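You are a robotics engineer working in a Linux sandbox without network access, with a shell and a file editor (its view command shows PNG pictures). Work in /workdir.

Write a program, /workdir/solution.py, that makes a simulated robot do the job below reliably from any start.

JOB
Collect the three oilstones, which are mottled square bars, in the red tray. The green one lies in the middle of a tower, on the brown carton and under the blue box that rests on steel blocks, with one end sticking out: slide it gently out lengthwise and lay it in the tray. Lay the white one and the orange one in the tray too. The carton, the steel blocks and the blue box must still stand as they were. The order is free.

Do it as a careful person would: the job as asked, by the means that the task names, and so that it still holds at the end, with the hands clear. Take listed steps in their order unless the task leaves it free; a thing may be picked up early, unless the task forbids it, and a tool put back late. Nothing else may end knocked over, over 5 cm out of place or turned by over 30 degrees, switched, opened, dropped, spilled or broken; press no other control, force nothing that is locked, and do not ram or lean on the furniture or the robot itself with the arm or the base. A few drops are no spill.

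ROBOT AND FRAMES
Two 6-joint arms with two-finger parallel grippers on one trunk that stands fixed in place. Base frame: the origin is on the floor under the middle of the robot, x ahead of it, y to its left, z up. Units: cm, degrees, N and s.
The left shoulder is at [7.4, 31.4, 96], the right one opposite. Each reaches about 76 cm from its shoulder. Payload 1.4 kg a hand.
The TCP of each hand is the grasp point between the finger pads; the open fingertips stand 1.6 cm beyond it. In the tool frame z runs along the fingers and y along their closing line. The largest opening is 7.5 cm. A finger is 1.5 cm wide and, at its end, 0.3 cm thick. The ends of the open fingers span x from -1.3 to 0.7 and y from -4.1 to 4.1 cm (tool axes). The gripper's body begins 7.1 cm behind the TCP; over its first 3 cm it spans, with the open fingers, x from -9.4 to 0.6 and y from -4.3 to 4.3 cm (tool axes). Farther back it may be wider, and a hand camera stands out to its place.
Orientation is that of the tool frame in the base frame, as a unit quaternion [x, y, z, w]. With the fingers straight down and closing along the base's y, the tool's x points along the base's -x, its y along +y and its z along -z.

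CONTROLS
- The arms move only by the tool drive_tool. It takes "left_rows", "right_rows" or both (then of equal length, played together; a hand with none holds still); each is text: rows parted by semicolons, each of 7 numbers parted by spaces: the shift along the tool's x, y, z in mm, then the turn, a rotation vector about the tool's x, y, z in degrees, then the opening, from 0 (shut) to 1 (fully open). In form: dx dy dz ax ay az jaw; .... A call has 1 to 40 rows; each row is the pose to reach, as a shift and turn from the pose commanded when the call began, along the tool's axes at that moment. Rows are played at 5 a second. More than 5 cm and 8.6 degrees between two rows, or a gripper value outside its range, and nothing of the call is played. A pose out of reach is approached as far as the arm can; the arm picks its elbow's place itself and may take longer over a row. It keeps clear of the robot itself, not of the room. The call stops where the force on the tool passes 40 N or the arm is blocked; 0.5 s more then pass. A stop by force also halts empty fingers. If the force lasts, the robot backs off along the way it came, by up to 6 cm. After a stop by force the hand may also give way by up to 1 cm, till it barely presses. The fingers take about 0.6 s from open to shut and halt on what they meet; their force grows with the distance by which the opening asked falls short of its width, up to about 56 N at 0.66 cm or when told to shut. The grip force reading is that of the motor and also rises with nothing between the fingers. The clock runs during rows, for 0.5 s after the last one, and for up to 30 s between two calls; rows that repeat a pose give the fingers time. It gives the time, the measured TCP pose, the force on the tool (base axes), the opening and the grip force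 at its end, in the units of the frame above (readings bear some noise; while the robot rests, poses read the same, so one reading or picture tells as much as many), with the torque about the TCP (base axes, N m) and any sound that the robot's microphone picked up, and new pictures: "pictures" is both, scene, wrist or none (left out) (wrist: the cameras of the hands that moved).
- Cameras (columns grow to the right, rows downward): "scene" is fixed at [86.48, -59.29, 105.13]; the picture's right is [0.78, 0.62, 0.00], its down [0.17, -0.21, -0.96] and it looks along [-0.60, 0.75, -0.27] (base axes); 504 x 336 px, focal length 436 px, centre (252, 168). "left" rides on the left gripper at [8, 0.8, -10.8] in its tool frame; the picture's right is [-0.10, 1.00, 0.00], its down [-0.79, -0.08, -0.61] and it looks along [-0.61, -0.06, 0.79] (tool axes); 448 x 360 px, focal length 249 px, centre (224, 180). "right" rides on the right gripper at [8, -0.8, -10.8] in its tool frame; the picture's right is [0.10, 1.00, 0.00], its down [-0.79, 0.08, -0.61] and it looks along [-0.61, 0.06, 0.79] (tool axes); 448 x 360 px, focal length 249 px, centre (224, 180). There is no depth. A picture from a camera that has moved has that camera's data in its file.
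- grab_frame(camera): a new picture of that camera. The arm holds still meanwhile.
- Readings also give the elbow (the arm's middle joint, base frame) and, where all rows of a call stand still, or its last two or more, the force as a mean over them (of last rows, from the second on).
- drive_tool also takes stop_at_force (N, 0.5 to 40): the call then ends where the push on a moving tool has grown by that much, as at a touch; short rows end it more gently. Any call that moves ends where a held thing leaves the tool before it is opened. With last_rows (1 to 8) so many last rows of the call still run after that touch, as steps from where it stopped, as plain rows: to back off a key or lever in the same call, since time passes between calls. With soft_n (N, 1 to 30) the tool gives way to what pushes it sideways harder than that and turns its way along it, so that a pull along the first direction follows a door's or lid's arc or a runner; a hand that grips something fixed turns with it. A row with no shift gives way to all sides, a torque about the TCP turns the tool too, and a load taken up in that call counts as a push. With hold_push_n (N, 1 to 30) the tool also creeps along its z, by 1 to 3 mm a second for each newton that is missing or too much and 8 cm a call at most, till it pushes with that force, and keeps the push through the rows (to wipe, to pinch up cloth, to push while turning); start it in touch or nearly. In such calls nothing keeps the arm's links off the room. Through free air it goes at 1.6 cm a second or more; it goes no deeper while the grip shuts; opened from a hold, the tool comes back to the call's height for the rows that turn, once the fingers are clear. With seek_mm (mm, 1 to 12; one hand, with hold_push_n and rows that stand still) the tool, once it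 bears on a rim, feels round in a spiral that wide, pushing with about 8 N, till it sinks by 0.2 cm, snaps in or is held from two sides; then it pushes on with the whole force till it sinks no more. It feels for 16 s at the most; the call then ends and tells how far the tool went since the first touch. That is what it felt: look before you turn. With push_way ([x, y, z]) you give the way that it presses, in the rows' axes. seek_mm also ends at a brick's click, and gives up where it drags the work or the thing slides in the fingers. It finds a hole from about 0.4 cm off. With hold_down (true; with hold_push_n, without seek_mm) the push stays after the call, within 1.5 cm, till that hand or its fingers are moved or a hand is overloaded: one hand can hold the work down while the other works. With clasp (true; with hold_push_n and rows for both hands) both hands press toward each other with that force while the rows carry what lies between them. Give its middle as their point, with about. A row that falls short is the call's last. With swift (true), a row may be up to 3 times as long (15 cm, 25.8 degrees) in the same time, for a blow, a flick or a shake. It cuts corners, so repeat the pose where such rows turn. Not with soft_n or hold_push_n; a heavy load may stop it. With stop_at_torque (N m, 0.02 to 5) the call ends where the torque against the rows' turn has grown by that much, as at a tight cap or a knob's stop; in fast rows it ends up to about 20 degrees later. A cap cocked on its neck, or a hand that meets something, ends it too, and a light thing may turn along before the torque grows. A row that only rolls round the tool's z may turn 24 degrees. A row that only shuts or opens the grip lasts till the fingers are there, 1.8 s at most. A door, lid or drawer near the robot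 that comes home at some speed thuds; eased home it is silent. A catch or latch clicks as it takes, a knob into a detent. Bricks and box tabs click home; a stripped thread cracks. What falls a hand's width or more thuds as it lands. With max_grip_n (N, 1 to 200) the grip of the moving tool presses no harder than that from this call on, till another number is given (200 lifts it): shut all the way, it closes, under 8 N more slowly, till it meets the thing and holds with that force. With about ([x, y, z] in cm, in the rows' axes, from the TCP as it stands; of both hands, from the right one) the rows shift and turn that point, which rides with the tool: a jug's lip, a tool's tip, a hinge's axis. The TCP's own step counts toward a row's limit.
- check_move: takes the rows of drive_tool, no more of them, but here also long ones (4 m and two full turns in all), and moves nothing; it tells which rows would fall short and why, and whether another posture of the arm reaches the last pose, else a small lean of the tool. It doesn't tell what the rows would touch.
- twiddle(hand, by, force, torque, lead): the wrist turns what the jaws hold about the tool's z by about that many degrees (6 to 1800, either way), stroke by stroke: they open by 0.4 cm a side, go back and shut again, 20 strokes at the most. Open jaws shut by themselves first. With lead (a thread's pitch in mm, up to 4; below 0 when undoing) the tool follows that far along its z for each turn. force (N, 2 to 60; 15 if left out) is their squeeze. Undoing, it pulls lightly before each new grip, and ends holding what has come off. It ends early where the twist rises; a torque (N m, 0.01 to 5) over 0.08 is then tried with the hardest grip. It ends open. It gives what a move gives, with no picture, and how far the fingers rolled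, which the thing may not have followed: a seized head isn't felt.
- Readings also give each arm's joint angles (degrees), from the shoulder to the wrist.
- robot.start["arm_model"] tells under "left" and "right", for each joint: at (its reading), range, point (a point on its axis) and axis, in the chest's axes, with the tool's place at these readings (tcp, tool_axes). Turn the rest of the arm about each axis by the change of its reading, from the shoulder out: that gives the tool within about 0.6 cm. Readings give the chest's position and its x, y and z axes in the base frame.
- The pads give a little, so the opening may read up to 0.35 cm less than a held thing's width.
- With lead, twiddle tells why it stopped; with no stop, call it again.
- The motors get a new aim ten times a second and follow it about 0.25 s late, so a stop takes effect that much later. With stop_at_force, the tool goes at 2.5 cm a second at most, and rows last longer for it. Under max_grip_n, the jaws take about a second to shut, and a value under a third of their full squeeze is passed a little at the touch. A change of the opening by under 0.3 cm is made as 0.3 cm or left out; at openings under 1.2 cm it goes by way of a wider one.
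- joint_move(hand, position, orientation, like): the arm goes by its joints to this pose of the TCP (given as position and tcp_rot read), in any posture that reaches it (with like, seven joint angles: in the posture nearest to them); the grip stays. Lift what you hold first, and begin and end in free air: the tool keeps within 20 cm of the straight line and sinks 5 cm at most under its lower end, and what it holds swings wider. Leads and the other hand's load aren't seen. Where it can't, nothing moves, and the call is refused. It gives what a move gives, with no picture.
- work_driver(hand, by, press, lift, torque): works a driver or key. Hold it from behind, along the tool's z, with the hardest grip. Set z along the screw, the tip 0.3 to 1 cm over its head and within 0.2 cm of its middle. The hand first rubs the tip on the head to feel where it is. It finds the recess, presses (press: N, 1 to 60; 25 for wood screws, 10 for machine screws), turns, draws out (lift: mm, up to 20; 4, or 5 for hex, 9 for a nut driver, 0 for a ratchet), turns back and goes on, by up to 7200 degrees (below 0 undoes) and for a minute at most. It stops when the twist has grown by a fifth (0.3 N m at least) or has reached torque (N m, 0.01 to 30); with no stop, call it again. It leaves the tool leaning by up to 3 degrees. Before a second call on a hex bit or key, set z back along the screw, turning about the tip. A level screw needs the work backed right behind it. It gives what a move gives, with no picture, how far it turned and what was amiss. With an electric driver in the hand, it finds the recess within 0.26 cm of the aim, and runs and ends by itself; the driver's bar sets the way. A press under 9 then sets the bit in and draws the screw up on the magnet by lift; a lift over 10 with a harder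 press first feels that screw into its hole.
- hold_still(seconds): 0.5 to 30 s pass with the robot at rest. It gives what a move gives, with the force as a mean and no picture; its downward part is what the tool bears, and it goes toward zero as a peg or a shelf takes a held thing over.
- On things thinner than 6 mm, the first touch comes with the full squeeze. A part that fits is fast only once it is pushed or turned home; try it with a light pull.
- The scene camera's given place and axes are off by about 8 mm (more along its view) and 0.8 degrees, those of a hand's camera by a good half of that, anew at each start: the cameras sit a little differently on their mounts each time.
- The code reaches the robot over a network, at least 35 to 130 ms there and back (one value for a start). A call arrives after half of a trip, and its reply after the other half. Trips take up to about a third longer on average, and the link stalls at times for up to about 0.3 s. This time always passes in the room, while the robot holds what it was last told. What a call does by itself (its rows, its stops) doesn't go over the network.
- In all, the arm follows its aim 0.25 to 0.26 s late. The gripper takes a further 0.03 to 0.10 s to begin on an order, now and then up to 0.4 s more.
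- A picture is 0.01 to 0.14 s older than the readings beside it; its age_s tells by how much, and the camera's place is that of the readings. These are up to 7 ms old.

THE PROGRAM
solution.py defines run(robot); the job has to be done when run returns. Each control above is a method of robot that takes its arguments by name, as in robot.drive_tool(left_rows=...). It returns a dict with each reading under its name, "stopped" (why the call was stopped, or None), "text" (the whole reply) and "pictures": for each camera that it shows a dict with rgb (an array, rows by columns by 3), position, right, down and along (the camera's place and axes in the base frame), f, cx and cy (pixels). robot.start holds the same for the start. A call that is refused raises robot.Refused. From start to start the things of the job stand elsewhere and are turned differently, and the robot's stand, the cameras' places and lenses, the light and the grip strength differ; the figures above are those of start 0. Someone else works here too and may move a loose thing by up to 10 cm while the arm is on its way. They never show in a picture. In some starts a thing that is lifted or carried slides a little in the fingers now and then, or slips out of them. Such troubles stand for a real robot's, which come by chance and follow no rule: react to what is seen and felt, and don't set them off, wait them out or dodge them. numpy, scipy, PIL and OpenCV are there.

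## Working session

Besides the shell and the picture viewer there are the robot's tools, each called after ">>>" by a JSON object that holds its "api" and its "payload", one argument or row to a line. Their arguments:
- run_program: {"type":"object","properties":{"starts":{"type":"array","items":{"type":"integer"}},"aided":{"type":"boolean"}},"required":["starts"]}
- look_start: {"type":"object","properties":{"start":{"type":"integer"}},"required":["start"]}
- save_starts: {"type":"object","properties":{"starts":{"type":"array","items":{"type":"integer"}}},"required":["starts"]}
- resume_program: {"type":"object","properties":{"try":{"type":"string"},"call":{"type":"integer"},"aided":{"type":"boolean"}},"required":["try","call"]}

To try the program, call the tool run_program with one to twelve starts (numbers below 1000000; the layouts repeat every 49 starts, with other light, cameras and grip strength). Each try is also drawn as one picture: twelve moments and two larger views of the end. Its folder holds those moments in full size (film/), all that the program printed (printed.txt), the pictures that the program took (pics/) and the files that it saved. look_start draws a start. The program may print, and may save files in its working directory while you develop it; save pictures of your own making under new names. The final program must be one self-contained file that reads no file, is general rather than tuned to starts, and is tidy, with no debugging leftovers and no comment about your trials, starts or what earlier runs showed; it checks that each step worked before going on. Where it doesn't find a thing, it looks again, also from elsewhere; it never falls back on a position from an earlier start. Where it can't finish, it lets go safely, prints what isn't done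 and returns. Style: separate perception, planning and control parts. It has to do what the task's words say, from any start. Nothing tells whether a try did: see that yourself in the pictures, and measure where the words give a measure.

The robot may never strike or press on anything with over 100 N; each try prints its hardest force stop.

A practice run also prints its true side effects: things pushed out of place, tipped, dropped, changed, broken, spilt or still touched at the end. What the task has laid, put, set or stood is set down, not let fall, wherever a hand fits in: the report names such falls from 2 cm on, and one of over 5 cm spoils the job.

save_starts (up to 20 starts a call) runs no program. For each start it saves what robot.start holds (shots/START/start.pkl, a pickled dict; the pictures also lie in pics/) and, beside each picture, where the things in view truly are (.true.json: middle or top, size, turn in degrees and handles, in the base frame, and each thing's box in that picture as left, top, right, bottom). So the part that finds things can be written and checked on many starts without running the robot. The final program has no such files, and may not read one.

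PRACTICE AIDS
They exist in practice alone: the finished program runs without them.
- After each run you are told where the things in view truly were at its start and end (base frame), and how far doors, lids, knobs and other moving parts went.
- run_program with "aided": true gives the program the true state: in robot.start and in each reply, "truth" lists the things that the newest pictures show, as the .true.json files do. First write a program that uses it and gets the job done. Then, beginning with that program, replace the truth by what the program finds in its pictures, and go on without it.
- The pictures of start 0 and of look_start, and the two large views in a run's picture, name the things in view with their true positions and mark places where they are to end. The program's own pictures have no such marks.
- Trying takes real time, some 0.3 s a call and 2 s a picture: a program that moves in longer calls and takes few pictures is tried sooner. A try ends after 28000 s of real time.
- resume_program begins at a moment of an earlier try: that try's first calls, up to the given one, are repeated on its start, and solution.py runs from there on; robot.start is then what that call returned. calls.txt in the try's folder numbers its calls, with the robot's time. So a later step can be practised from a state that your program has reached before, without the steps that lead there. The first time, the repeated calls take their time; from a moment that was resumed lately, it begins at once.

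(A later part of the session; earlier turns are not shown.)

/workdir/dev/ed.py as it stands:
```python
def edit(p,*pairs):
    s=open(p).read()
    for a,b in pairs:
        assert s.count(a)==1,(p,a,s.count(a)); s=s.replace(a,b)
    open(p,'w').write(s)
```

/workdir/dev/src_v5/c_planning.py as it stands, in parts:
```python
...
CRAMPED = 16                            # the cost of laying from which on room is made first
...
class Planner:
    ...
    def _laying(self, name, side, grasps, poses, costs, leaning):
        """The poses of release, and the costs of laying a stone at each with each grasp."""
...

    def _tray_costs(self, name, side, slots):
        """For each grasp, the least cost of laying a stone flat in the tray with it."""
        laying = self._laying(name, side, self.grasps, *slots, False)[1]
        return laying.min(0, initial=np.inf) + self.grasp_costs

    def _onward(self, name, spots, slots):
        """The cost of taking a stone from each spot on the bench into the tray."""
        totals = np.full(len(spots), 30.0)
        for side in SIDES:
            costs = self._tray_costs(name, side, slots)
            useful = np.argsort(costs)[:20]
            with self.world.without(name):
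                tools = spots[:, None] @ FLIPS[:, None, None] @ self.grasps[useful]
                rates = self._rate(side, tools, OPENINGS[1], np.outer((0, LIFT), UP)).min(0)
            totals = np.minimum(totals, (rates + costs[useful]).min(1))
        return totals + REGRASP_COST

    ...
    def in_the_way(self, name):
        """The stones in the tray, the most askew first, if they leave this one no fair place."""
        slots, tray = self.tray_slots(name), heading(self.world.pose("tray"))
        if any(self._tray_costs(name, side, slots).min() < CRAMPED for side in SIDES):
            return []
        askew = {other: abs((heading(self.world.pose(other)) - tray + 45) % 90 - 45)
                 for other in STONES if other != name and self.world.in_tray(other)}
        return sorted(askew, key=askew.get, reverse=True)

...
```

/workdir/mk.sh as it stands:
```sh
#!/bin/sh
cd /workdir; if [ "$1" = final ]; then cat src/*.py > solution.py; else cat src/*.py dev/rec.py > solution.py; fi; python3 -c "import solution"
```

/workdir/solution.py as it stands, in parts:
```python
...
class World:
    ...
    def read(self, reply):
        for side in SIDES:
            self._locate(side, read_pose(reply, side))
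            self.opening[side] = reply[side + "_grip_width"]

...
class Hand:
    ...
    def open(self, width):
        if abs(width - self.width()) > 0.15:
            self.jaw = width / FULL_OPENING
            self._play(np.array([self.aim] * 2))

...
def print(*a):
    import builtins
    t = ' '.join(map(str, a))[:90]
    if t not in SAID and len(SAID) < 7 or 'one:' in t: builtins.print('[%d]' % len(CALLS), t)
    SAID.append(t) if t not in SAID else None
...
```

```bash
cd /workdir && python3 - <<'EOF'
import sys; sys.path.insert(0,'dev')
from ed import edit
edit('src/c_planning.py',
('''    def _tray_costs(self, name, side, slots):
        """For each grasp, the least cost of laying a stone flat in the tray with it."""
        laying = self._laying(name, side, self.grasps, *slots, False)[1]
''','''    def _tray_costs(self, name, side, slots, leaning):
        """For each grasp, the least cost of laying a stone in the tray with it."""
        laying = self._laying(name, side, self.grasps, *slots, leaning)[1]
'''),
('costs = self._tray_costs(name, side, slots)\n','costs = self._tray_costs(name, side, slots, False)\n'),
('self._tray_costs(name, side, slots).min() < CRAMPED','self._tray_costs(name, side, slots, True).min() < CRAMPED'))
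EOF
grep -n "_tray_costs" src/*.py dev/*.py | cut -c1-160; sed -n 1,440p src/b_perception.py
```

```text
src/c_planning.py:339:    def _tray_costs(self, name, side, slots, leaning):
src/c_planning.py:348:            costs = self._tray_costs(name, side, slots, False)
src/c_planning.py:366:        if any(self._tray_costs(name, side, slots, True).min() < CRAMPED for side in SIDES):
dev/cat.py:1369:    def _tray_costs(self, name, side, slots):
dev/cat.py:1378:            costs = self._tray_costs(name, side, slots)
dev/cat.py:1396:        if any(self._tray_costs(name, side, slots).min() < CRAMPED for side in SIDES):
dev/t_plan.py:22:            tc=min(P._tray_costs(name,sd,P.tray_slots(name)).min() for sd in SIDES); p=P.pick(name)


# ==============================================================================
# Perception: the things, the pictures and what is believed
# ==============================================================================

BENCH_Z = 71.0
WORKSPACE = np.array([[27.0, -52.0], [88.0, 56.0]])
SIZES = {"stone": (12, 2.5, 2.5), "tray": (20, 16, 2.4), "carton": (16, 14, 10),
         "box": (16, 11, 6), "steel": (6, 5, 4)}
STONE_LENGTH, STONE_WIDTH = SIZES["stone"][:2]
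TRAY_WALL, TRAY_FLOOR = 0.8, 0.5
LOOSE_STONES = ("first loose", "second loose")   # the white and the orange one, as they are found
STONES = (*LOOSE_STONES, "green")
STEEP = 30              # the slope from which on a stone stands rather than lies
FULL_OPENING = 7.5

# How the tower is built: name, kind, place above the carton's foot, and turn. Its x axis
# runs along the green stone, from the free end inward. Each part is then fitted by itself.
TOWER = (("carton", "carton", (0, 0, 5), 5), ("box", "box", (2, 4.5, 17), 0),
         ("near steel", "steel", (2, 4.5, 12), 0), ("far steel", "steel", (2, -4.5, 12), 0),
         ("green", "stone", (-4.1, -0.5, 11.25), 0))
TOWER_HEADING, TOWER_HEIGHT = 90.0, 20.0

# Outline of a finger as its camera sees it, in tool axes; y counts from the pad outward.
FINGER_OUTLINE = np.array([[-4.43, 0.11, -2.7], [-0.77, -0.06, 1.55], [0.51, -0.02, 1.74],
                           [0.63, 0.18, 1.46], [0.63, 0.65, -1.13], [0.65, 2.13, -4.72]])
MOUNTS = {side: axes_pose([8, 0.8 * sign, -10.8], [-0.0975 * sign, 0.9952, 0],
                          [-0.787, -0.077 * sign, -0.612], [-0.6092, -0.0597 * sign, 0.7908])
          for side, sign in zip(SIDES, (1, -1))}

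# By how much a hand's length and a shoulder's tilt usually differ from the arm's model.
USUAL_BUILD = (0.1, 0.0, -0.5, 0.0, -0.5, 0.0)

# Spreads (three shifts and three turns, or six joints) of what is not known exactly.
JOINT_SPREAD = (0.7, 1.0, 1.4, 2.2, 2.2, 2.2)
BUILD_SPREAD = (0.2, 0.12, 0.3, 0.3, 0.35, 0.0)
MOUNT_SPREAD = (0.5, 0.35, 0.6, 0.6, 0.6, 0.6)
WOBBLE_SPREAD = np.array([0.15, 0.15, 0.15, 0.35, 0.35, 0.35])
SCENE_SPREAD = (0.8, 0.8, 0.8, 0.7, 0.7, 0.7)
STACKED_SPREAD = (0.15, 0.15, 0.03, 0.0, 0.0, 0.5)
LAID_SPREAD = (0.4, 0.4, 0.12, 0.3, 0.3, 3.0)
GRIPPED_SPREAD = (0.3, 0.03, 0.3, 0.3, 1.5, 0.3)
BENCH_SPREAD, HEADING_SPREAD = 0.3, 4.0

# Points on a model's edges: their places, the edges' directions and numbers, whether they
# lie on the outline, and which way is outward there.
Edges = namedtuple("Edges", "points ways numbers outline outward")


def read_pose(reply, side):
    turn = Rotation.from_quat(reply[side + "_tcp_rot"]).as_rotvec(degrees=True)
    return make_pose(reply[side + "_position"], turn)


def camera_pose(data):
    return axes_pose(data["position"], data["right"], data["down"], data["along"])


def soft_step(value):
    return 0.5 + 0.5 * np.tanh(value)


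def blur(image, width):
    return cv2.GaussianBlur(image, (0, 0), width)


def sample(image, pixels, outside=0.0):
    flat = pixels.reshape(-1, pixels.shape[-2], 2).astype(np.float32)
    values = [cv2.remap(image, flat[k:k + 30000], None, cv2.INTER_LINEAR, borderValue=outside)
              for k in range(0, len(flat), 30000)]
    return np.concatenate(values).reshape(pixels.shape[:-1] + image.shape[2:])


def finger_edges(opening):
    """The outlines of both fingers, in tool axes."""
    parts = []
    for sign in (1, -1):
        corners = (FINGER_OUTLINE + opening / 2 * Y) * [1, sign, 1]
        middle = np.array([0.3, sign * (opening / 2 + 0.2), -1.5])
        for a, b, count in zip(corners, corners[1:], (14, 4, 1, 10, 14)):
            points = a + (b - a) * (np.arange(count)[:, None] + 0.5) / count
            parts.append((points, np.tile(b - a, (count, 1)), np.full(count, len(parts)),
                          np.ones(count, bool), points - middle))
    return Edges(*map(np.concatenate, zip(*parts)))


def gripper_shapes(opening):
    """Convex shapes, in tool axes, that together cover a gripper."""
    root = [[0.65, 2.2, -6.2], [0.65, 0, -6.2], [-9, 0, -6], [-9, 2.2, -6]]
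    finger = np.vstack([FINGER_OUTLINE, root]) + opening / 2 * Y
    width = 2.2 + max(opening / 2, 2)
    return finger, finger * [1, -1, 1], grid((-9.4, 0.8), (-width, width), (-5.7, -9.5))


class Picture:
    """One picture with its lens, and maps of how much each pixel looks like each kind of thing."""

    def __init__(self, camera, data):
        self.camera = camera
        self.focal = data["f"]
        self.centre = np.array([data["cx"], data["cy"]]) - 0.5
        self.colour = np.log(blur(data["rgb"].astype(np.float32), 0.7) + 8)
        self.light = np.log(data["rgb"].mean(2, dtype=np.float32) + 80)
        self.red = self.colour[..., 0] - self.colour[..., 1]
        self.yellow = self.colour[..., 1] - self.colour[..., 2]
        self.maps = {
            "tray": soft_step((self.red - 0.7 * np.maximum(self.yellow, 0) - 0.16) / 0.12),
            "box": soft_step((-self.red - self.yellow - 0.25) / 0.15),
            "carton": soft_step((np.minimum(self.red, self.yellow - 0.06) - 0.16) / 0.08)}
        self.deep_red = soft_step((self.red - np.maximum(self.yellow, 0) - 0.35) / 0.1)
        self.clear = np.zeros_like(self.light)
        self.clear[2:-2, 2:-2] = 1

    def project(self, local):
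        """Pixels of points that are given in the camera's frame."""
        depth = local[..., 2:]
        pixels = local[..., :2] / np.maximum(depth, 1) * self.focal + self.centre
        return np.where(depth > 1, pixels, -99)

    def cover(self, mask, local, margin):
        """Strikes the convex shape of some points out of a mask."""
        local = np.c_[local[:, :2], np.maximum(local[:, 2], 1.01)]
        hull = cv2.convexHull(np.round(self.project(local)).astype(np.int32))
        cv2.fillConvexPoly(mask, hull, 0)
        cv2.polylines(mask, [hull], True, 0, 2 * margin + 1)

    def bench_depth(self, camera):
        """For each pixel, how far away a stone on the bench would be."""
        rows, columns = np.indices(self.light.shape)
        across = (np.dstack([columns, rows]) - self.centre) / self.focal
        descent = -np.dstack([across, np.ones_like(rows)]) @ camera[2, :3]
        return (origin(camera)[2] - BENCH_Z - 1.5) / np.maximum(descent, 0.01)

    def _blotches(self, scale):
        """How strongly the brightness varies in every direction, as a logarithm."""
        down, right = np.gradient(blur(self.light, 0.25 * scale) * scale)
        a, b, c = (blur(part, 0.4 * scale) for part in (right * right, right * down, down * down))
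        weakest = np.maximum((a + c) / 2 - np.hypot((a - c) / 2, b), 1e-6)
        return 1.2 * np.log(weakest / 0.065 ** 2)

    def mottle(self, depth, pale):
        """How much each pixel looks like a stone at this depth: blotchy and, if so asked, pale."""
        scales = 3 * 1.5 ** np.arange(6)
        wanted = np.clip(self.focal / np.maximum(depth, 1), scales[0], scales[-1])
        paleness = (2.2 * (self.light - 5.4) - 4.5 * (self.yellow - self.red)
                    - 3.5 * self.maps["tray"])
        level = np.zeros_like(self.light)
        for scale in scales:
            share = np.maximum(0, 1 - np.abs(np.log(wanted / scale)) / np.log(1.5))
            if np.any(share):
                level += share * (self._blotches(scale) + pale * blur(paleness, 0.35 * scale))
        return soft_step(level)


class Thing:
    """A box in the room. Its anchor is a pose in the tool's frame while a hand holds it."""

    def __init__(self, name, kind):
        self.name, self.kind = name, kind
        self.half = np.array(SIZES[kind]) / 2
        self.anchor = np.eye(4)
        self.holder = None
        self.known = False

    def solids(self):
        """The boxes that the thing is made of: middles and half sizes, in its frame."""
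        if self.kind != "tray":
            return [(np.zeros(3), self.half)]
        wall = TRAY_WALL / 2
        return [(sign * axis * (self.half - wall), self.half * (1 - axis) + axis * wall)
                for axis in (X, Y) for sign in (-1, 1)]

    def edges(self, eye, focal):
        """The edges that face an eye, which is given in the thing's frame."""
        step = np.clip(box_distance(eye, self.half) * 5 / focal, 0.2, 1.5)
        facing = np.where(np.abs(eye) > self.half, np.sign(eye), 0)
        rows = [np.zeros((0, 8))]
        for number, (axis, a, b) in enumerate(itertools.product(range(3), (-1, 1), (-1, 1))):
            i, j = (axis + 1) % 3, (axis + 2) % 3
            faces = int(facing[i] == a) + int(facing[j] == b)
            if faces == 1 or (faces == 2 and self.kind not in ("tray", "steel")):
                reach = self.half[axis] - 0.3
                row = np.zeros((max(2, int(2 * reach / step)), 8))
                row[:, axis] = np.linspace(-reach, reach, len(row))
                row[:, [i, j]] = a * self.half[i], b * self.half[j]
                row[:, [3 + axis, 6, 7]] = 1, number, faces
                rows.append(row)
        points, ways, tags = np.split(np.vstack(rows), 3 * np.arange(1, 3), 1)
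        return Edges(points, ways, tags[:, 0].astype(int), tags[:, 1] == 1, points)

    def probes(self):
        """Points that must look like the thing, and points round it that must not."""
        def ring(margin, heights, count):
            x, y = self.half[:2] + margin
            long = grid(np.linspace(-x, x, count), (-y, y), heights)
            short = grid((-x, x), np.linspace(-y, y, max(3, round(count * y / x)))[1:-1], heights)
            return np.vstack([long, short])

        top = self.half[2]
        if self.kind == "stone":
            return ring(-0.6, (0.5 - top, top - 0.5), 8), ring(0.9, (-top, top + 0.3), 7)
        return ring(-0.5, (0.6 - top, top - 0.4), 7), ring(1.3, (-top, top + 0.5), 7)


class World:
    """A Kalman filter over the places of the things and the errors of arms and cameras."""

    def __init__(self, start):
        self.arms = {side: Arm(side, start) for side in SIDES}
        cameras = {name: camera_pose(data) for name, data in start["pictures"].items()}
        self.scene_pose = cameras["scene"]
        self.told_mounts = {side: invert(read_pose(start, side)) @ cameras[side] for side in SIDES}
        self.mount_known = dict.fromkeys(SIDES, False)
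        self.joints, self.opening = {}, {}
        self.footholds = {}             # the middles of things as first found: the bench bears them
        self.bench_traced = np.inf      # how near to the robot the bench was seen to go on
        self.random = np.random.default_rng(0)
        parts = (*TOWER, ("tray", "tray"), *((name, "stone") for name in LOOSE_STONES))
        self.things = {name: Thing(name, kind) for name, kind, *_ in parts}
        self.tower = [name for name, *_ in TOWER]
        self._start_filter()
        self.read(start)
        self._build_tower()
        for name, thing in self.things.items():
            if name not in self.tower:
                thing.anchor = make_pose([*WORKSPACE.mean(0), BENCH_Z + thing.half[2]])
        heights = [self.slots[name].start + 2 for name in self.things]
        self.cov[np.ix_(heights, heights)] += BENCH_SPREAD ** 2

    def _start_filter(self):
        spreads = {"scene": SCENE_SPREAD, **{name: np.zeros(6) for name in self.things}}
        for side in SIDES:
            spreads.update({(side, "joints"): JOINT_SPREAD, (side, "mount"): MOUNT_SPREAD,
                            (side, "build"): BUILD_SPREAD, (side, "wobble"): WOBBLE_SPREAD})
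        self.slots = {key: slice(6 * k, 6 * k + 6) for k, key in enumerate(spreads)}
        self.cov = np.diag(np.concatenate(list(spreads.values())) ** 2)
        self.state = np.zeros(len(self.cov))
        for side in SIDES:
            self.state[self.slots[side, "build"]] = USUAL_BUILD

    def _build_tower(self):
        foot = make_pose([*WORKSPACE.mean(0), BENCH_Z], TOWER_HEADING * UP)
        turning = np.zeros(len(self.state))
        for name, _, place, turn in TOWER:
            anchor = self.things[name].anchor = foot @ make_pose(place, turn * UP)
            slot, lever = self.slots[name], origin(anchor) - origin(foot)
            turning[slot] = HEADING_SPREAD * np.r_[np.cross(np.radians(UP), lever), UP]
            self.cov[slot, slot] = np.diag(np.square(STACKED_SPREAD))
        self.cov += np.outer(turning, turning)

    # ---- the hands and the cameras

    def _locate(self, side, pose):
        """Takes in a hand's reading; its small posture-bound error fades as it moves."""
        joints = self.arms[side].inverse(pose)[0]
        keep = np.exp(-np.abs(joints - self.joints.get(side, joints)).max() / 40)
        slot = self.slots[side, "wobble"]
        self.state[slot] *= keep
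        self.cov[slot] *= keep
        self.cov[:, slot] *= keep
        self.cov[slot, slot] += np.diag(WOBBLE_SPREAD ** 2) * (1 - keep ** 2)
        self.joints[side] = joints

    def read(self, reply):
        for side in SIDES:
            self._locate(side, read_pose(reply, side))
            self.opening[side] = reply[side + "_grip_width"]

    def picture(self, camera, data):
        if camera in SIDES:
            self._locate(camera, camera_pose(data) @ invert(self.told_mounts[camera]))
        return Picture(camera, data)

    def _part(self, key, state=None):
        return (self.state if state is None else state)[..., self.slots[key]]

    def _change(self, key, state=None):
        """A part of the state as a shift and a turn."""
        return np.split(self._part(key, state), 2, -1)

    def _build(self, side, state=None):
        """What an arm's model lacks at its shoulder and at its hand, as two poses."""
        (length, tilt), base = self._change((side, "build"), state), self.arms[side].base
        return make_pose(base, tilt) @ make_pose(-base), make_pose(length)

    def _as_modelled(self, side, poses):
        shoulder, hand = self._build(side)
        return invert(shoulder) @ poses @ invert(hand)

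    def tool(self, side, state=None):
        """Where a hand truly is."""
        shoulder, hand = self._build(side, state)
        pose = self.arms[side].forward(self.joints[side] + self._part((side, "joints"), state))
        return nudge(shoulder @ pose @ hand, *self._change((side, "wobble"), state))

    def readings_for(self, side, poses):
        """The joint readings at which a hand is truly at these poses."""
        shift, turn = self._change((side, "wobble"))
        poses = self._as_modelled(side, nudge(poses, -shift, -turn))
        return self.arms[side].inverse(poses)[0] - self._part((side, "joints"))

    def slack(self, side, poses):
        """How far true poses of a hand lie inside its reach."""
        return self.arms[side].slack(self._as_modelled(side, poses), self._part((side, "joints")))

    def camera(self, name, state=None):
        if name == "scene":
            return nudge(self.scene_pose, *self._change(name, state))
        return self.tool(name, state) @ nudge(MOUNTS[name], *self._change((name, "mount"), state))

    # ---- where the things are

    def pose(self, name, state=None):
        thing, (shift, turn) = self.things[name], self._change(name, state)
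        if thing.holder:
            return self.tool(thing.holder, state) @ make_pose(shift, turn) @ thing.anchor
        return nudge(nudge(thing.anchor, turn=turn * UP), shift, turn * (1 - UP))

    def moves_to(self, name, poses):
        """The changes of a loose thing's part of the state that would give it these poses."""
        anchor = self.things[name].anchor
        turned = poses @ invert(anchor)
        upward = turned[:, :3, 2]
        tilt = unit(np.cross(UP, upward)) * np.degrees(np.arccos(np.clip(upward[:, 2:], -1, 1)))
        turn = tilt + np.outer(heading(make_pose(turn=-tilt) @ turned), UP)
        return np.c_[origin(poses) - origin(anchor), turn] - self._part(name)

    def place_of(self, name):
        return origin(self.pose(name))

    def ends(self, name):
        return carry(self.pose(name), np.outer((-1, 1), X) * STONE_LENGTH / 2)

    def slope(self, name):
        return np.degrees(np.arcsin(min(abs(self.pose(name)[2, 0]), 1)))

    def missing(self):
        return [name for name, thing in self.things.items() if not thing.known]

    def held(self):
        return next((name for name, thing in self.things.items() if thing.holder), None)

    def load(self, side):
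        """The pose of what a hand holds, in its tool frame, or None."""
        for name, thing in self.things.items():
            if thing.holder == side:
                return invert(self.tool(side)) @ self.pose(name)
        return None

    def axis_room(self, name, poses):
        """How far a stone's axis, at each of these poses, is from the other things."""
        axis = carry(poses, np.outer(np.linspace(-0.45, 0.45, 9), X) * STONE_LENGTH)
        room = np.full(axis.shape[:-1], np.inf)
        for other in self.things.values():
            if other.known and other.name != name:
                local = carry(invert(self.pose(other.name)), axis)
                for middle, half in other.solids():
                    room = np.minimum(room, box_distance(local - middle, half))
        return room.min(-1)

    def in_tower(self, name):
        """Whether some of a stone is still under the box, or all but."""
        gap_height = SIZES["steel"][2]
        half = self.things["box"].half
        ends = carry(invert(self.pose("box")), self.ends(name)) + (half[2] + gap_height / 2) * UP
        under = box_distance(ends, np.r_[half[:2], gap_height / 2]) < 0.7
        return bool(under.any()) and self.slope(name) < STEEP

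    def in_tray(self, name):
        """Whether a stone is believed to lie flat on the tray's floor."""
        thing, tray = self.things[name], self.things["tray"]
        corners = carry(invert(self.pose("tray")) @ self.pose(name), CORNERS * thing.half)
        inside = (np.abs(corners[:, :2]) < tray.half[:2] - TRAY_WALL + 0.5).all()
        low = corners[:, 2].max() < TRAY_FLOOR - tray.half[2] + STONE_WIDTH + 1.0
        return thing.known and tray.known and not thing.holder and inside and low

    def bench_height(self):
        return self.place_of("tray")[2] - self.things["tray"].half[2]

    def bench_area(self):
        """Corners of a rectangle that is surely bench: between the things, or traced."""
        points = np.array(list(self.footholds.values()))
        return np.minimum(points.min(0), [self.bench_traced + 1, np.inf]), points.max(0)

    # ---- what happens to them

    def put(self, name, pose, spread, holder=None):
        """Starts afresh with a thing, at a pose in the room or fixed to a hand."""
        thing, slot = self.things[name], self.slots[name]
        thing.anchor = invert(self.tool(holder)) @ pose if holder else pose
        thing.holder, thing.known = holder, True
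        self.state[slot] = self.cov[slot] = self.cov[:, slot] = 0
        self.cov[slot, slot] = np.diag(np.square(spread))
        if name in self.tower:
            self.tower.remove(name)

    def accept(self, fit, names=()):
        """Takes over the belief of a fit, in which these things were found."""
        self.state, self.cov = fit.state, fit.cov
        for name in names:
            self.things[name].known = True
            if name in ("carton", "tray", *LOOSE_STONES):
                self.footholds.setdefault(name, self.place_of(name)[:2])

    def grip(self, name, side, pose):
        """Notes that a hand has closed on a stone, which then lies square between the pads."""
        local = invert(self.tool(side)) @ pose
        across = np.sign(local[1, 1]) * Y
        along = unit(local[:3, 0] * (1 - Y))
        local = axes_pose(origin(local) * (1 - Y), along, across, np.cross(along, across))
        self.put(name, self.tool(side) @ local, GRIPPED_SPREAD, side)

    def release(self, name):
        """Notes that a stone has left the hand and come to lie flat on what is below it."""
        pose, height = self.pose(name), self.bench_height() + STONE_WIDTH / 2
        for below, rise in (("tray", TRAY_FLOOR), ("carton", SIZES["carton"][2])):
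            local = origin(invert(self.pose(below)) @ pose)
            if (np.abs(local) < self.things[below].half)[:2].all():
                height += rise
        self.put(name, make_pose([*origin(pose)[:2], height], heading(pose) * UP), LAID_SPREAD)

    def loosen(self, name):
        """Notes that a stone may have been pushed."""
        self.put(name, self.pose(name), LAID_SPREAD)

    def forget(self, name):
        """Notes that a loose thing may be anywhere on the bench."""
        middle = [*WORKSPACE.mean(0), self.bench_height() + self.things[name].half[2]]
        self.put(name, make_pose(middle), LAID_SPREAD)
        self.things[name].known = False

    @contextmanager
    def without(self, name):
        """For a while, leaves a thing out of account."""
        thing = self.things[name]
        known, thing.known = thing.known, False
        try:
            yield
        finally:
```

```bash
cd /workdir && sed -i 's/P._tray_costs(name,sd,P.tray_slots(name))/P._tray_costs(name,sd,P.tray_slots(name),False)/' dev/t_plan.py && sed -n 440,880p src/b_perception.py
```

```text
        finally:
            thing.known = known


# ==============================================================================
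# Perception: finding the things in a picture
# ==============================================================================

SEARCH_RADIUS = 13.0    # round the place where a thing was
CAPTURE = 36            # pixels by which an edge may lie off its expected place
SURE = 0.76             # the share of matching edges that leaves no doubt
GRAZING = (5, 25)       # angles of view between which a stone's place gets clear
TRACE_LIMIT = 44.0      # nearer to the robot than this, the bench is of no use for a regrasp
EDGE_CONTRAST = 0.22    # of the logarithm of the colour, across the bench's edge
SLID, MOVED, TUMBLED = 0.06, 0.12, 0.24    # how unlikely it is that a thing did so

# Spreads of what may have become of a thing, and of a coarse guess at it.
MOVED_SPREAD = np.array([6.0, 6.0, 0.0, 0.0, 0.0, 35.0])
TILT_SPREAD = np.array([0.0, 0.0, 0.7, 6.0, 6.0, 0.0])
SLIDE_SPREAD = np.array([0.4, 0.0, 0.4, 0.0, 4.0, 0.0])
GUESS_SPREAD = np.array([0.8, 0.8, 0.0, 0.0, 0.0, 3.0])

# How a fallen stone may come to rest: the slope of its length, and its height above the bench.
RESTS = ((0, 0), (0, 2.4), (0, 10), (12, 0), (50, 0), (62, 0), (74, 0), (90, 0))


def posterior(cov, weight):
    result = np.linalg.solve(np.eye(len(cov)) + cov @ weight, cov)
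    return (result + result.T) / 2


class Fit:
    """What aligning some things with a picture gave: a new belief and how well it is borne out."""

    def __init__(self, prior, cov, weight, pull, match, seen):
        self.cov = posterior(cov, weight)
        change = self.cov @ pull
        self.state = prior + change
        self.surprise = change @ (pull - weight @ change)
        self.match = match      # the share of the outline for which the picture has an edge
        self.seen = seen        # the share of the edges that is in view
        self.outline = 0.0      # the length of the outline in pixels
        self.steep = 0.0        # 0 for a grazing view, 1 for one from above
        self.contrast = 0.0     # how much more the inside looks like the thing than the surround
        self.penalty = 0.0      # how unlikely it is that the thing got there

    def convincing(self, thing):
        """Whether the fit may be believed; a new place or a grazing view takes more proof."""
        needed = {"stone": 0.67 - 0.22 * self.steep, "tray": 0.45, "carton": 0.3}[thing.kind]
        if self.match < needed:
            return False
        if thing.holder or not self.penalty:
            return self.seen > (0.05 if thing.holder else 0.2) and self.surprise < 40
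        if thing.kind == "stone":
            contrast = np.interp(self.match, (SURE, 0.85), (0.35, 0.2 if thing.known else 0.35))
            return self.seen > 0.4 and self.match > 0.5 and self.contrast > contrast * self.steep
        return self.seen > 0.3 and self.contrast > 0.2

    def merit(self, thing):
        """How well the fit is borne out, to choose between several."""
        if thing.kind == "stone":
            contrast = 0 if thing.holder else 0.3 * self.steep * self.contrast
            proof = (self.match - 0.45 + contrast) * np.sqrt(self.outline) / 6
        else:
            contrast = 0 if thing.known else self.contrast
            proof = (2 * (self.match - 0.3) + contrast) * np.sqrt(self.seen)
        return proof - self.surprise / 200 - self.penalty


class Matcher:
    """Lays the models of things, or of the camera's own fingers, onto the edges of a picture."""

    def __init__(self, world, picture):
        self.world, self.picture = world, picture

    def frame(self, name, state=None):
        """The pose of a model in the camera's frame."""
        world, camera = self.world, self.picture.camera
        pose = world.tool(camera, state) if name == "fingers" else world.pose(name, state)
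        return invert(world.camera(camera, state)) @ pose

    def _frame_slopes(self, name, state):
        """How that frame shifts and turns with each number of the state."""
        moved = self.frame(name, state + 1e-3 * np.eye(len(state)))
        slopes = gap(self.frame(name, state), moved).T / 1e-3
        return np.vstack([slopes[:3], np.radians(slopes[3:])])

    def visible(self, local, state=None, name=None):
        """Which points (of a thing), given in the camera's frame, are in view and not hidden."""
        visible = sample(self.picture.clear, self.picture.project(local)) > 0.99
        for other in self.world.things.values():
            stacked = {name, other.name} <= set(self.world.tower)
            if other.name != name and (other.known or stacked):
                back = invert(self.frame(other.name, state))
                for middle, half in other.solids():
                    eye, points = origin(back) - middle, carry(back, local) - middle
                    visible &= ~box_hides(eye, points, half - 0.05)
        return visible

    def edges(self, name, state=None):
        """The edges of a model that the camera can see, and the share that they make up."""
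        if name == "fingers":
            return finger_edges(self.world.opening[self.picture.camera]), 1.0
        frame = self.frame(name, state)
        edges = self.world.things[name].edges(origin(invert(frame)), self.picture.focal)
        if not len(edges.points):
            return edges, 0.0
        keep = self.visible(carry(frame, edges.points), state, name)
        return Edges(*(part[keep] for part in edges)), keep.mean()

    def aspect(self, name, state):
        """How many pixels of a thing's outline are in view, and how steeply it is seen."""
        edges = self.edges(name, state)[0]
        pixels = self.picture.project(carry(self.frame(name, state), edges.points[edges.outline]))
        joined = np.diff(edges.numbers[edges.outline]) == 0
        length = np.linalg.norm(np.diff(pixels, axis=0), axis=1) @ joined
        eye = origin(self.world.camera(self.picture.camera))
        ray = unit(eye - origin(self.world.pose(name, state)))
        return length, np.interp(np.degrees(np.arcsin(ray[2])), GRAZING, (0, 1))

    def _crossings(self, frame, edges, reach):
        """Lines of half pixels across the edges, and how those move along them with the frame."""
        project = self.picture.project
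        local, rotation = carry(frame, edges.points), frame[:3, :3]
        pixels = project(local)
        normals = unit(project(local + 1e-3 * edges.ways @ rotation.T) - pixels)[:, ::-1] * [1, -1]
        away = project(local + 1e-3 * edges.outward @ rotation.T) - pixels
        normals *= np.where((normals * away).sum(1) < 0, -1, 1)[:, None]
        gradient = np.c_[normals, -(normals * local[:, :2]).sum(1) / local[:, 2]]
        gradient *= self.picture.focal / np.maximum(local[:, 2:], 1)
        steps = np.arange(-reach - 2, reach + 2.1, 0.5)
        lines = pixels[:, None] + steps[:, None] * normals[:, None]
        return lines, np.c_[gradient, np.cross(local - origin(frame), gradient)]

    def _profiles(self, name, frame, edges, reach):
        """Along those lines: how much of an edge of this model there is, and how sharp it is."""
        picture = self.picture
        lines, slopes = self._crossings(frame, edges, reach)
        colour = sample(picture.colour, lines, outside=(4.5, 4.5, 4.5))
        change = colour[:, 5:-3] - colour[:, 3:-5]
        kind = name if name == "fingers" else self.world.things[name].kind
        strength = sharpness = np.linalg.norm(change, axis=2)
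        if kind == "stone":
            around = 0.5 * (colour[:, 8:] - colour[:, 6:-2] + colour[:, 2:-6] - colour[:, :-8])
            strength = np.minimum(strength, 1.5 * np.linalg.norm(change - around, axis=2))
            strength *= 1 - sample(picture.deep_red, lines[:, :-8])
        strength = strength ** 2 / (strength ** 2 + (0.1 if kind == "stone" else 0.15) ** 2)
        if kind in picture.maps:
            alike = sample(picture.maps[kind], lines)
            fall = np.clip(1.5 * (alike[:, :-8] - alike[:, 8:]), 0, 1)
            within = np.minimum(alike[:, :-8], alike[:, 8:]) * (reach < 7)
            strength *= np.where(edges.outline[:, None], fall, within)
        elif kind in ("fingers", "steel"):
            strength *= change.sum(2) > 0
        if kind != "fingers":
            strength *= sample(picture.clear, lines[:, 4:-4]) > 0.99
        return slopes, strength, sharpness

    def _measure(self, name, frame, edges, width):
        """Normal equations that draw a frame to the nearest good edges; each point's confidence."""
        reach = round(3 * width + 1)
        slopes, strength, sharpness = self._profiles(name, frame, edges, reach)
        across = np.linspace(-reach, reach, strength.shape[1])
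        near = strength * np.exp(-0.5 * (across / width) ** 2)
        votes = near * strength * sharpness / (sharpness.max(1, keepdims=True) + 1e-6)
        offsets, confidence = votes @ across / (votes.sum(1) + 1e-9), near.max(1)

        # The points of one edge share an unknown bias, which is taken out of the equations.
        trust = confidence ** 2 / (1 + (offsets / width) ** 2) / width ** 2
        table = np.c_[slopes, offsets]
        by_edge = (edges.numbers == np.unique(edges.numbers)[:, None]) * 1.0
        sums = by_edge @ (table * trust[:, None])
        bias = 0.3 + 0.03 * self.picture.focal / np.linalg.norm(origin(frame))
        shared = sums.T @ (sums / (by_edge @ trust + bias ** -2)[:, None])
        return table.T @ (table * trust[:, None]) - shared, confidence

    def align(self, names, state, prior, cov, widths):
        """Pulls some models onto the picture's edges, from coarse to fine."""
        slopes = {name: self._frame_slopes(name, state) for name in names}
        for step, width in enumerate(widths):
            if step % 3 == 0:
                models = {name: self.edges(name, state) for name in names}
            weight, pull = np.zeros_like(cov), np.zeros_like(state)
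            hits = total = 0.0
            for name, (edges, _) in models.items():
                if len(edges.points):
                    normal, confidence = self._measure(name, self.frame(name, state), edges, width)
                    weight += slopes[name].T @ normal[:6, :6] @ slopes[name]
                    pull += slopes[name].T @ normal[:6, 6]
                    share = edges.outline / np.sqrt(np.bincount(edges.numbers)[edges.numbers])
                    hits, total = hits + share @ confidence, total + share.sum()
            pull += weight @ (state - prior)
            state = prior + posterior(cov, weight) @ pull
        seen = max(share for _, share in models.values())
        return Fit(prior, cov, weight, pull, hits / max(total, 1e-9), seen)

    def capture(self, names, score, state, cov):
        """Searches round a state, as far as the doubt allows, for the best fit to the picture."""
        slopes = {name: self._frame_slopes(name, state) for name in names}
        lead = slopes[names[-1]]
        root = np.linalg.cholesky(lead @ cov @ lead.T + 1e-12 * np.eye(6))
        basis = np.linalg.solve(root, lead @ cov)
        levers, tables = [], []
        for name in names:
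            edges = self.edges(name, state)[0]
            if len(edges.points):
                lever, table, _ = self._profiles(name, self.frame(name, state), edges, CAPTURE)
                levers.append(lever @ slopes[name] @ basis.T)
                tables.append(table)
        if not levers:
            return state
        levers, table = np.vstack(levers), np.vstack(tables).astype(np.float32)
        best = np.zeros((1, 6))
        for spread in (2.0, 1.0, 0.5, 0.25):
            width = max(1.5, 0.8 * spread * np.median(np.linalg.norm(levers, axis=1)))
            widened = cv2.dilate(table, np.ones((1, 2 * int(width / 2) + 1)))
            widened = cv2.blur(widened, (2 * int(width) + 1, 1))
            trials = np.resize(best, (400, 6)) + spread * self.world.random.normal(size=(400, 6))
            columns = np.clip(2 * (trials @ levers.T + CAPTURE) + 0.5, 0, 4 * CAPTURE).astype(int)
            merits = (widened[np.arange(len(table)), columns].mean(1)
                      - 0.004 * (trials ** 2).sum(1) + 0.4 * score(state + trials @ basis))
            best = trials[np.argsort(-merits)[:16]]
        return state + best[:4].mean(0) @ basis


class Finder:
    """Seeks the things in one picture and updates the belief from what it finds."""

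    def __init__(self, world, picture):
        self.world, self.picture = world, picture
        self.matcher = Matcher(world, picture)

    # ---- how well a thing stands out

    def _contrast(self, name, states, likeness, clear):
        """For each state: how much more the thing's inside looks like it than its surround."""
        thing, frames = self.world.things[name], self.matcher.frame(name, states)
        inside, around = thing.probes()
        pixels = self.picture.project(carry(frames, np.vstack([inside, around])))
        weights, values = sample(clear, pixels), sample(likeness, pixels)
        count = len(inside)
        weights[:, count:] *= ~box_hides(origin(invert(frames))[:, None], around, thing.half + 0.4)

        def mean(part, doubt):
            total = (weights * values)[:, part].sum(1)
            return (total + 0.4 * doubt) / (weights[:, part].sum(1) + doubt)

        contrast = mean(slice(count), 0.15 * count) - mean(slice(count, None), 2.0)
        return np.where(weights[:, :count].mean(1) > 0.3, contrast, 0)

    def _stone_mask(self, stone, tumbled):
        """The part of the picture in which a stone may show."""
        clear = self.picture.clear.copy()
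        raised = tumbled or self.world.place_of(stone.name)[2] > BENCH_Z + 2 * STONE_WIDTH
        backdrops = ("tray", "carton") if raised else ("tray",)
        for other in () if stone.holder else self.world.things.values():
            if other.known and other is not stone and other.kind not in backdrops:
                corners = carry(self.matcher.frame(other.name), CORNERS * other.half)
                if corners[:, 2].max() > 1:
                    self.picture.cover(clear, corners, 1)
        return clear

    def _scorer(self, names, tumbled):
        """A function that tells for some states how well the things stand out there."""
        thing, picture = self.world.things[names[0]], self.picture
        clear, maps = picture.clear, {n: picture.maps[n] for n in names if n in picture.maps}
        if thing.kind == "stone":
            clear = self._stone_mask(thing, tumbled)
            depth = 12.0 if thing.holder else picture.bench_depth(self.world.camera(picture.camera))
            maps = {thing.name: picture.mottle(depth, thing.name != "green")}
        return lambda states: np.mean([self._contrast(name, states, likeness, clear)
                                       for name, likeness in maps.items()], 0)

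    # ---- what may have become of it

    def _slides(self, thing, step):
        """The moves over the bench that a coarse search for a thing tries."""
        low, high = WORKSPACE - self.world.place_of(thing.name)[:2]
        if thing.known:
            low, high = np.clip(low, -SEARCH_RADIUS, -step), np.clip(high, step, SEARCH_RADIUS)
        turns = np.arange(-30, 31, 15) if thing.known else np.arange(-90, 90, 15)
        turns = (0,) if thing.name in self.world.tower else turns
        return grid(*map(np.arange, low, high, (step, step)), (0,), (0,), (0,), turns)

    def _falls(self, stone, step, slope, height):
        """The moves by which a stone comes to rest near its place, on its own or propped up."""
        x, y, _ = self.world.place_of(stone.name)
        near = np.arange(-SEARCH_RADIUS, SEARCH_RADIUS, step)
        x, y, turn = grid(x + near, y + near, np.arange(0, 360 if slope % 90 else 180, 15)).T
        z = self.world.bench_height() + height + np.abs(spin(Y, slope)[2, :3]) @ stone.half
        poses = nudge(spin(UP, turn) @ spin(Y, -slope), np.c_[x, y, np.full_like(x, z)])
        room = self.world.axis_room(stone.name, poses) - STONE_WIDTH / 2
        propped = room < step / 2 if slope % 90 or height else True
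        return self.world.moves_to(stone.name, poses[propped & (room > -step / 2)])

    def _guesses(self, score, into_state, moves, steps, count):
        """The states, a few at the most, that these moves lead to and that stand out best."""
        state = self.world.state
        rough = score(state + moves @ into_state) if len(moves) else np.zeros(1)
        for _ in range(count):
            if rough.max() < 0.1:
                return
            best = moves[rough.argmax()]
            apart = np.abs((moves - best + 90) % 180 - 90)
            rough[(apart <= 4.1 * steps)[:, [0, 1, 5]].all(1)] = 0
            for scale in (1, 0.6, 0.35):
                near = best + self.world.random.normal(size=(120, 6)) * steps * scale
                best = near[np.argsort(score(state + near @ into_state))[-8:]].mean(0)
            yield state + best @ into_state

    def _hypotheses(self, names, score, sought, tumbled):
        """What may have become of some things: a state to start from, how far round it to
        search, how far from it they may be, and how unlikely it is."""
        world, thing = self.world, self.world.things[names[0]]
        into_state = sum(np.eye(len(world.state))[world.slots[name]] for name in names)
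        free = np.array([1, 1, 1, 1, 1, thing.name not in world.tower])

        def widened(spread):
            return world.cov + into_state.T @ np.diag((free * spread) ** 2) @ into_state

        if thing.known:
            yield world.state, world.cov, world.cov, 0.0
        if thing.holder:
            yield world.state, widened(SLIDE_SPREAD), widened(SLIDE_SPREAD), SLID
            along = np.r_[thing.anchor[:3, 0], 0, 0, 0] @ into_state
            near = widened(SLIDE_SPREAD) + np.outer(along, along)
            for shift in (-7.5, -5, -2.5, 2.5, 5, 7.5):
                yield world.state + shift * along, near, near + 16 * np.outer(along, along), TUMBLED
        elif sought:
            step, count = (1.3, 4) if thing.kind == "stone" else (2.0, 2)
            steps = free * [step / 2, step / 2, 0, 0, 0, 7]
            flat = widened(GUESS_SPREAD), widened(MOVED_SPREAD), MOVED
            if thing.known:
                yield world.state, *flat
            for state in self._guesses(score, into_state, self._slides(thing, step), steps, count):
                yield state, *flat
            if tumbled and thing.known and thing.kind == "stone":
                tilted = widened(GUESS_SPREAD + TILT_SPREAD), widened(MOVED_SPREAD + TILT_SPREAD)
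                for slope, height in RESTS:
                    moves = self._falls(thing, step, slope, height)
                    for state in self._guesses(score, into_state, moves, steps, 2):
                        yield (state, *tilted, TUMBLED) if slope or height else (state, *flat)

    def _inside_another(self, thing, state):
        pose = self.world.pose(thing.name, state)
        return thing.kind == "stone" and self.world.axis_room(thing.name, pose) < 0.2

    def _find(self, names, sought, tumbled):
        """The best fit for some things that move as one, or None; sought ones may have moved."""
        thing, matcher = self.world.things[names[0]], self.matcher
        score = self._scorer(names, tumbled)
        scale = self.picture.focal / np.linalg.norm(origin(matcher.frame(thing.name)))
        coarse = np.clip((0.35 if thing.kind == "stone" else 0.5) * scale, 1.5, 5)
        widths = [*np.geomspace(coarse, 1, 7), 1, 1]
        fits = []
        for state, near, cov, penalty in self._hypotheses(names, score, sought, tumbled):
            in_place = any(fit.match > SURE and fit.penalty < MOVED for fit in fits)
            if in_place and penalty >= MOVED and (thing.holder or not tumbled):
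                break
            for start, first in ((state, 0), (matcher.capture(names, score, state, near), 3)):
                fit = matcher.align(names, start, state, cov, widths[first:])
                fit.contrast, fit.penalty = score(fit.state[None])[0], penalty
                fit.outline, fit.steep = matcher.aspect(thing.name, fit.state)
                impossible = penalty and self._inside_another(thing, fit.state)
                if fit.convincing(thing) and not impossible:
                    fits.append(fit)
        return max(fits, key=lambda fit: fit.merit(thing), default=None)

    # ---- the hands, the bench and the whole picture

    def _fit_fingers(self):
        """Calibrates where a hand camera sits, from the outline of the open fingers."""
        world, side = self.world, self.picture.camera
        shifts, widths = 0.5 * np.vstack([np.zeros(3), CORNERS]), (8, 6, 4, 3, 2, 1.5, 1, 1)
        if world.mount_known[side]:
            shifts, widths = shifts[:1], widths[-3:]
        fits = []
        for shift in shifts:
            state = world.state.copy()
            state[world.slots[side, "mount"]][:3] += shift
            fits.append(self.matcher.align(["fingers"], state, world.state, world.cov, widths))
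        best = max(fits, key=lambda fit: fit.match)
        if best.match > 0.6:
            world.accept(best)
            world.mount_known[side] = True

    def _cover_hands(self):
        """Marks what the grippers hide."""
        world, picture = self.world, self.picture
        for side in SIDES:
            frame = invert(world.camera(picture.camera)) @ world.tool(side)
            margin = 3 if world.mount_known[side] or side != picture.camera else 12
            for shape in gripper_shapes(world.opening[side]):
                local = carry(frame, shape)
                if side == picture.camera or local[:, 2].min() > 1:
                    picture.cover(picture.clear, local, margin)

    def _trace_bench(self):
        """Follows the bench from the things toward the robot, as far as it shows unbroken."""
        world, picture = self.world, self.picture
        x, y = np.transpose(list(world.footholds.values()))
        steps = np.arange(max(x.min(), TRACE_LIMIT) + 2, TRACE_LIMIT - 0.25, -0.5)
        points = grid(steps, np.arange(y.min() - 4, y.max() + 5), (world.bench_height(),))
        local = carry(invert(world.camera(picture.camera)), points)
        colours = sample(picture.colour, picture.project(local)).reshape(len(steps), -1, 3)
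        visible = self.matcher.visible(local).reshape(len(steps), -1)
        for k in range(4, len(steps)):
            both = visible[k] & visible[k - 4]
            change = np.linalg.norm(colours[k] - colours[k - 4], axis=1)[both]
            if len(change) < 12 or np.median(change) > EDGE_CONTRAST:
                return
            world.bench_traced = min(world.bench_traced, steps[k])

    def observe(self, sought=(), tumbled=False):
        """Updates the belief from the picture; gives the names of the things that it confirms.

        Known things are looked for round their places, unknown sought ones everywhere."""
        world, camera = self.world, self.picture.camera
        if camera in SIDES and world.opening[camera] > 4:
            self._fit_fingers()
        self._cover_hands()
        found = []
        for names in (world.tower, ["tray"], *([n] for n in STONES if n not in world.tower)):
            thing = world.things[names[0]]
            in_view = thing.known and max(self.matcher.edges(name)[1] for name in names) > 0.2
            if thing.holder in (None, camera) and (in_view or thing.name in sought):
                fit = self._find(names, thing.name in sought, tumbled)
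                if fit is not None:
                    world.accept(fit, names)
                    found += names
        if "tray" in found:
            self._trace_bench()
        return found
```

```bash
cd /workdir && ./mk.sh final && python3 - <<'EOF'
import ast,re,collections
src=open('solution.py').read(); tree=ast.parse(src)
defs=set()
for n in ast.walk(tree):
    if isinstance(n,(ast.FunctionDef,ast.ClassDef)): defs.add(n.name)
for n in tree.body:
    if isinstance(n,ast.Assign):
        for t in n.targets:
            for m in ast.walk(t):
                if isinstance(m,ast.Name): defs.add(m.id)
for n in ast.walk(tree):
    if isinstance(n,ast.Attribute) and isinstance(n.ctx,ast.Store): defs.add(n.attr)
words=collections.Counter(re.findall(r'\w+',src))
print('used once:',[d for d in defs if words[d]<2])
print('long lines:',[i for i,l in enumerate(src.split('\n'),1) if len(l)>100])
print('suspicious:',re.findall(r'(?i).*(?:truth|open\(["\']|pickle|imwrite|debug|trial run|start \d|earlier).*',src))
print(len(src.split('\n')),'lines')
EOF
```

```text
used once: ['run']
long lines: []
suspicious: []
1974 lines
```

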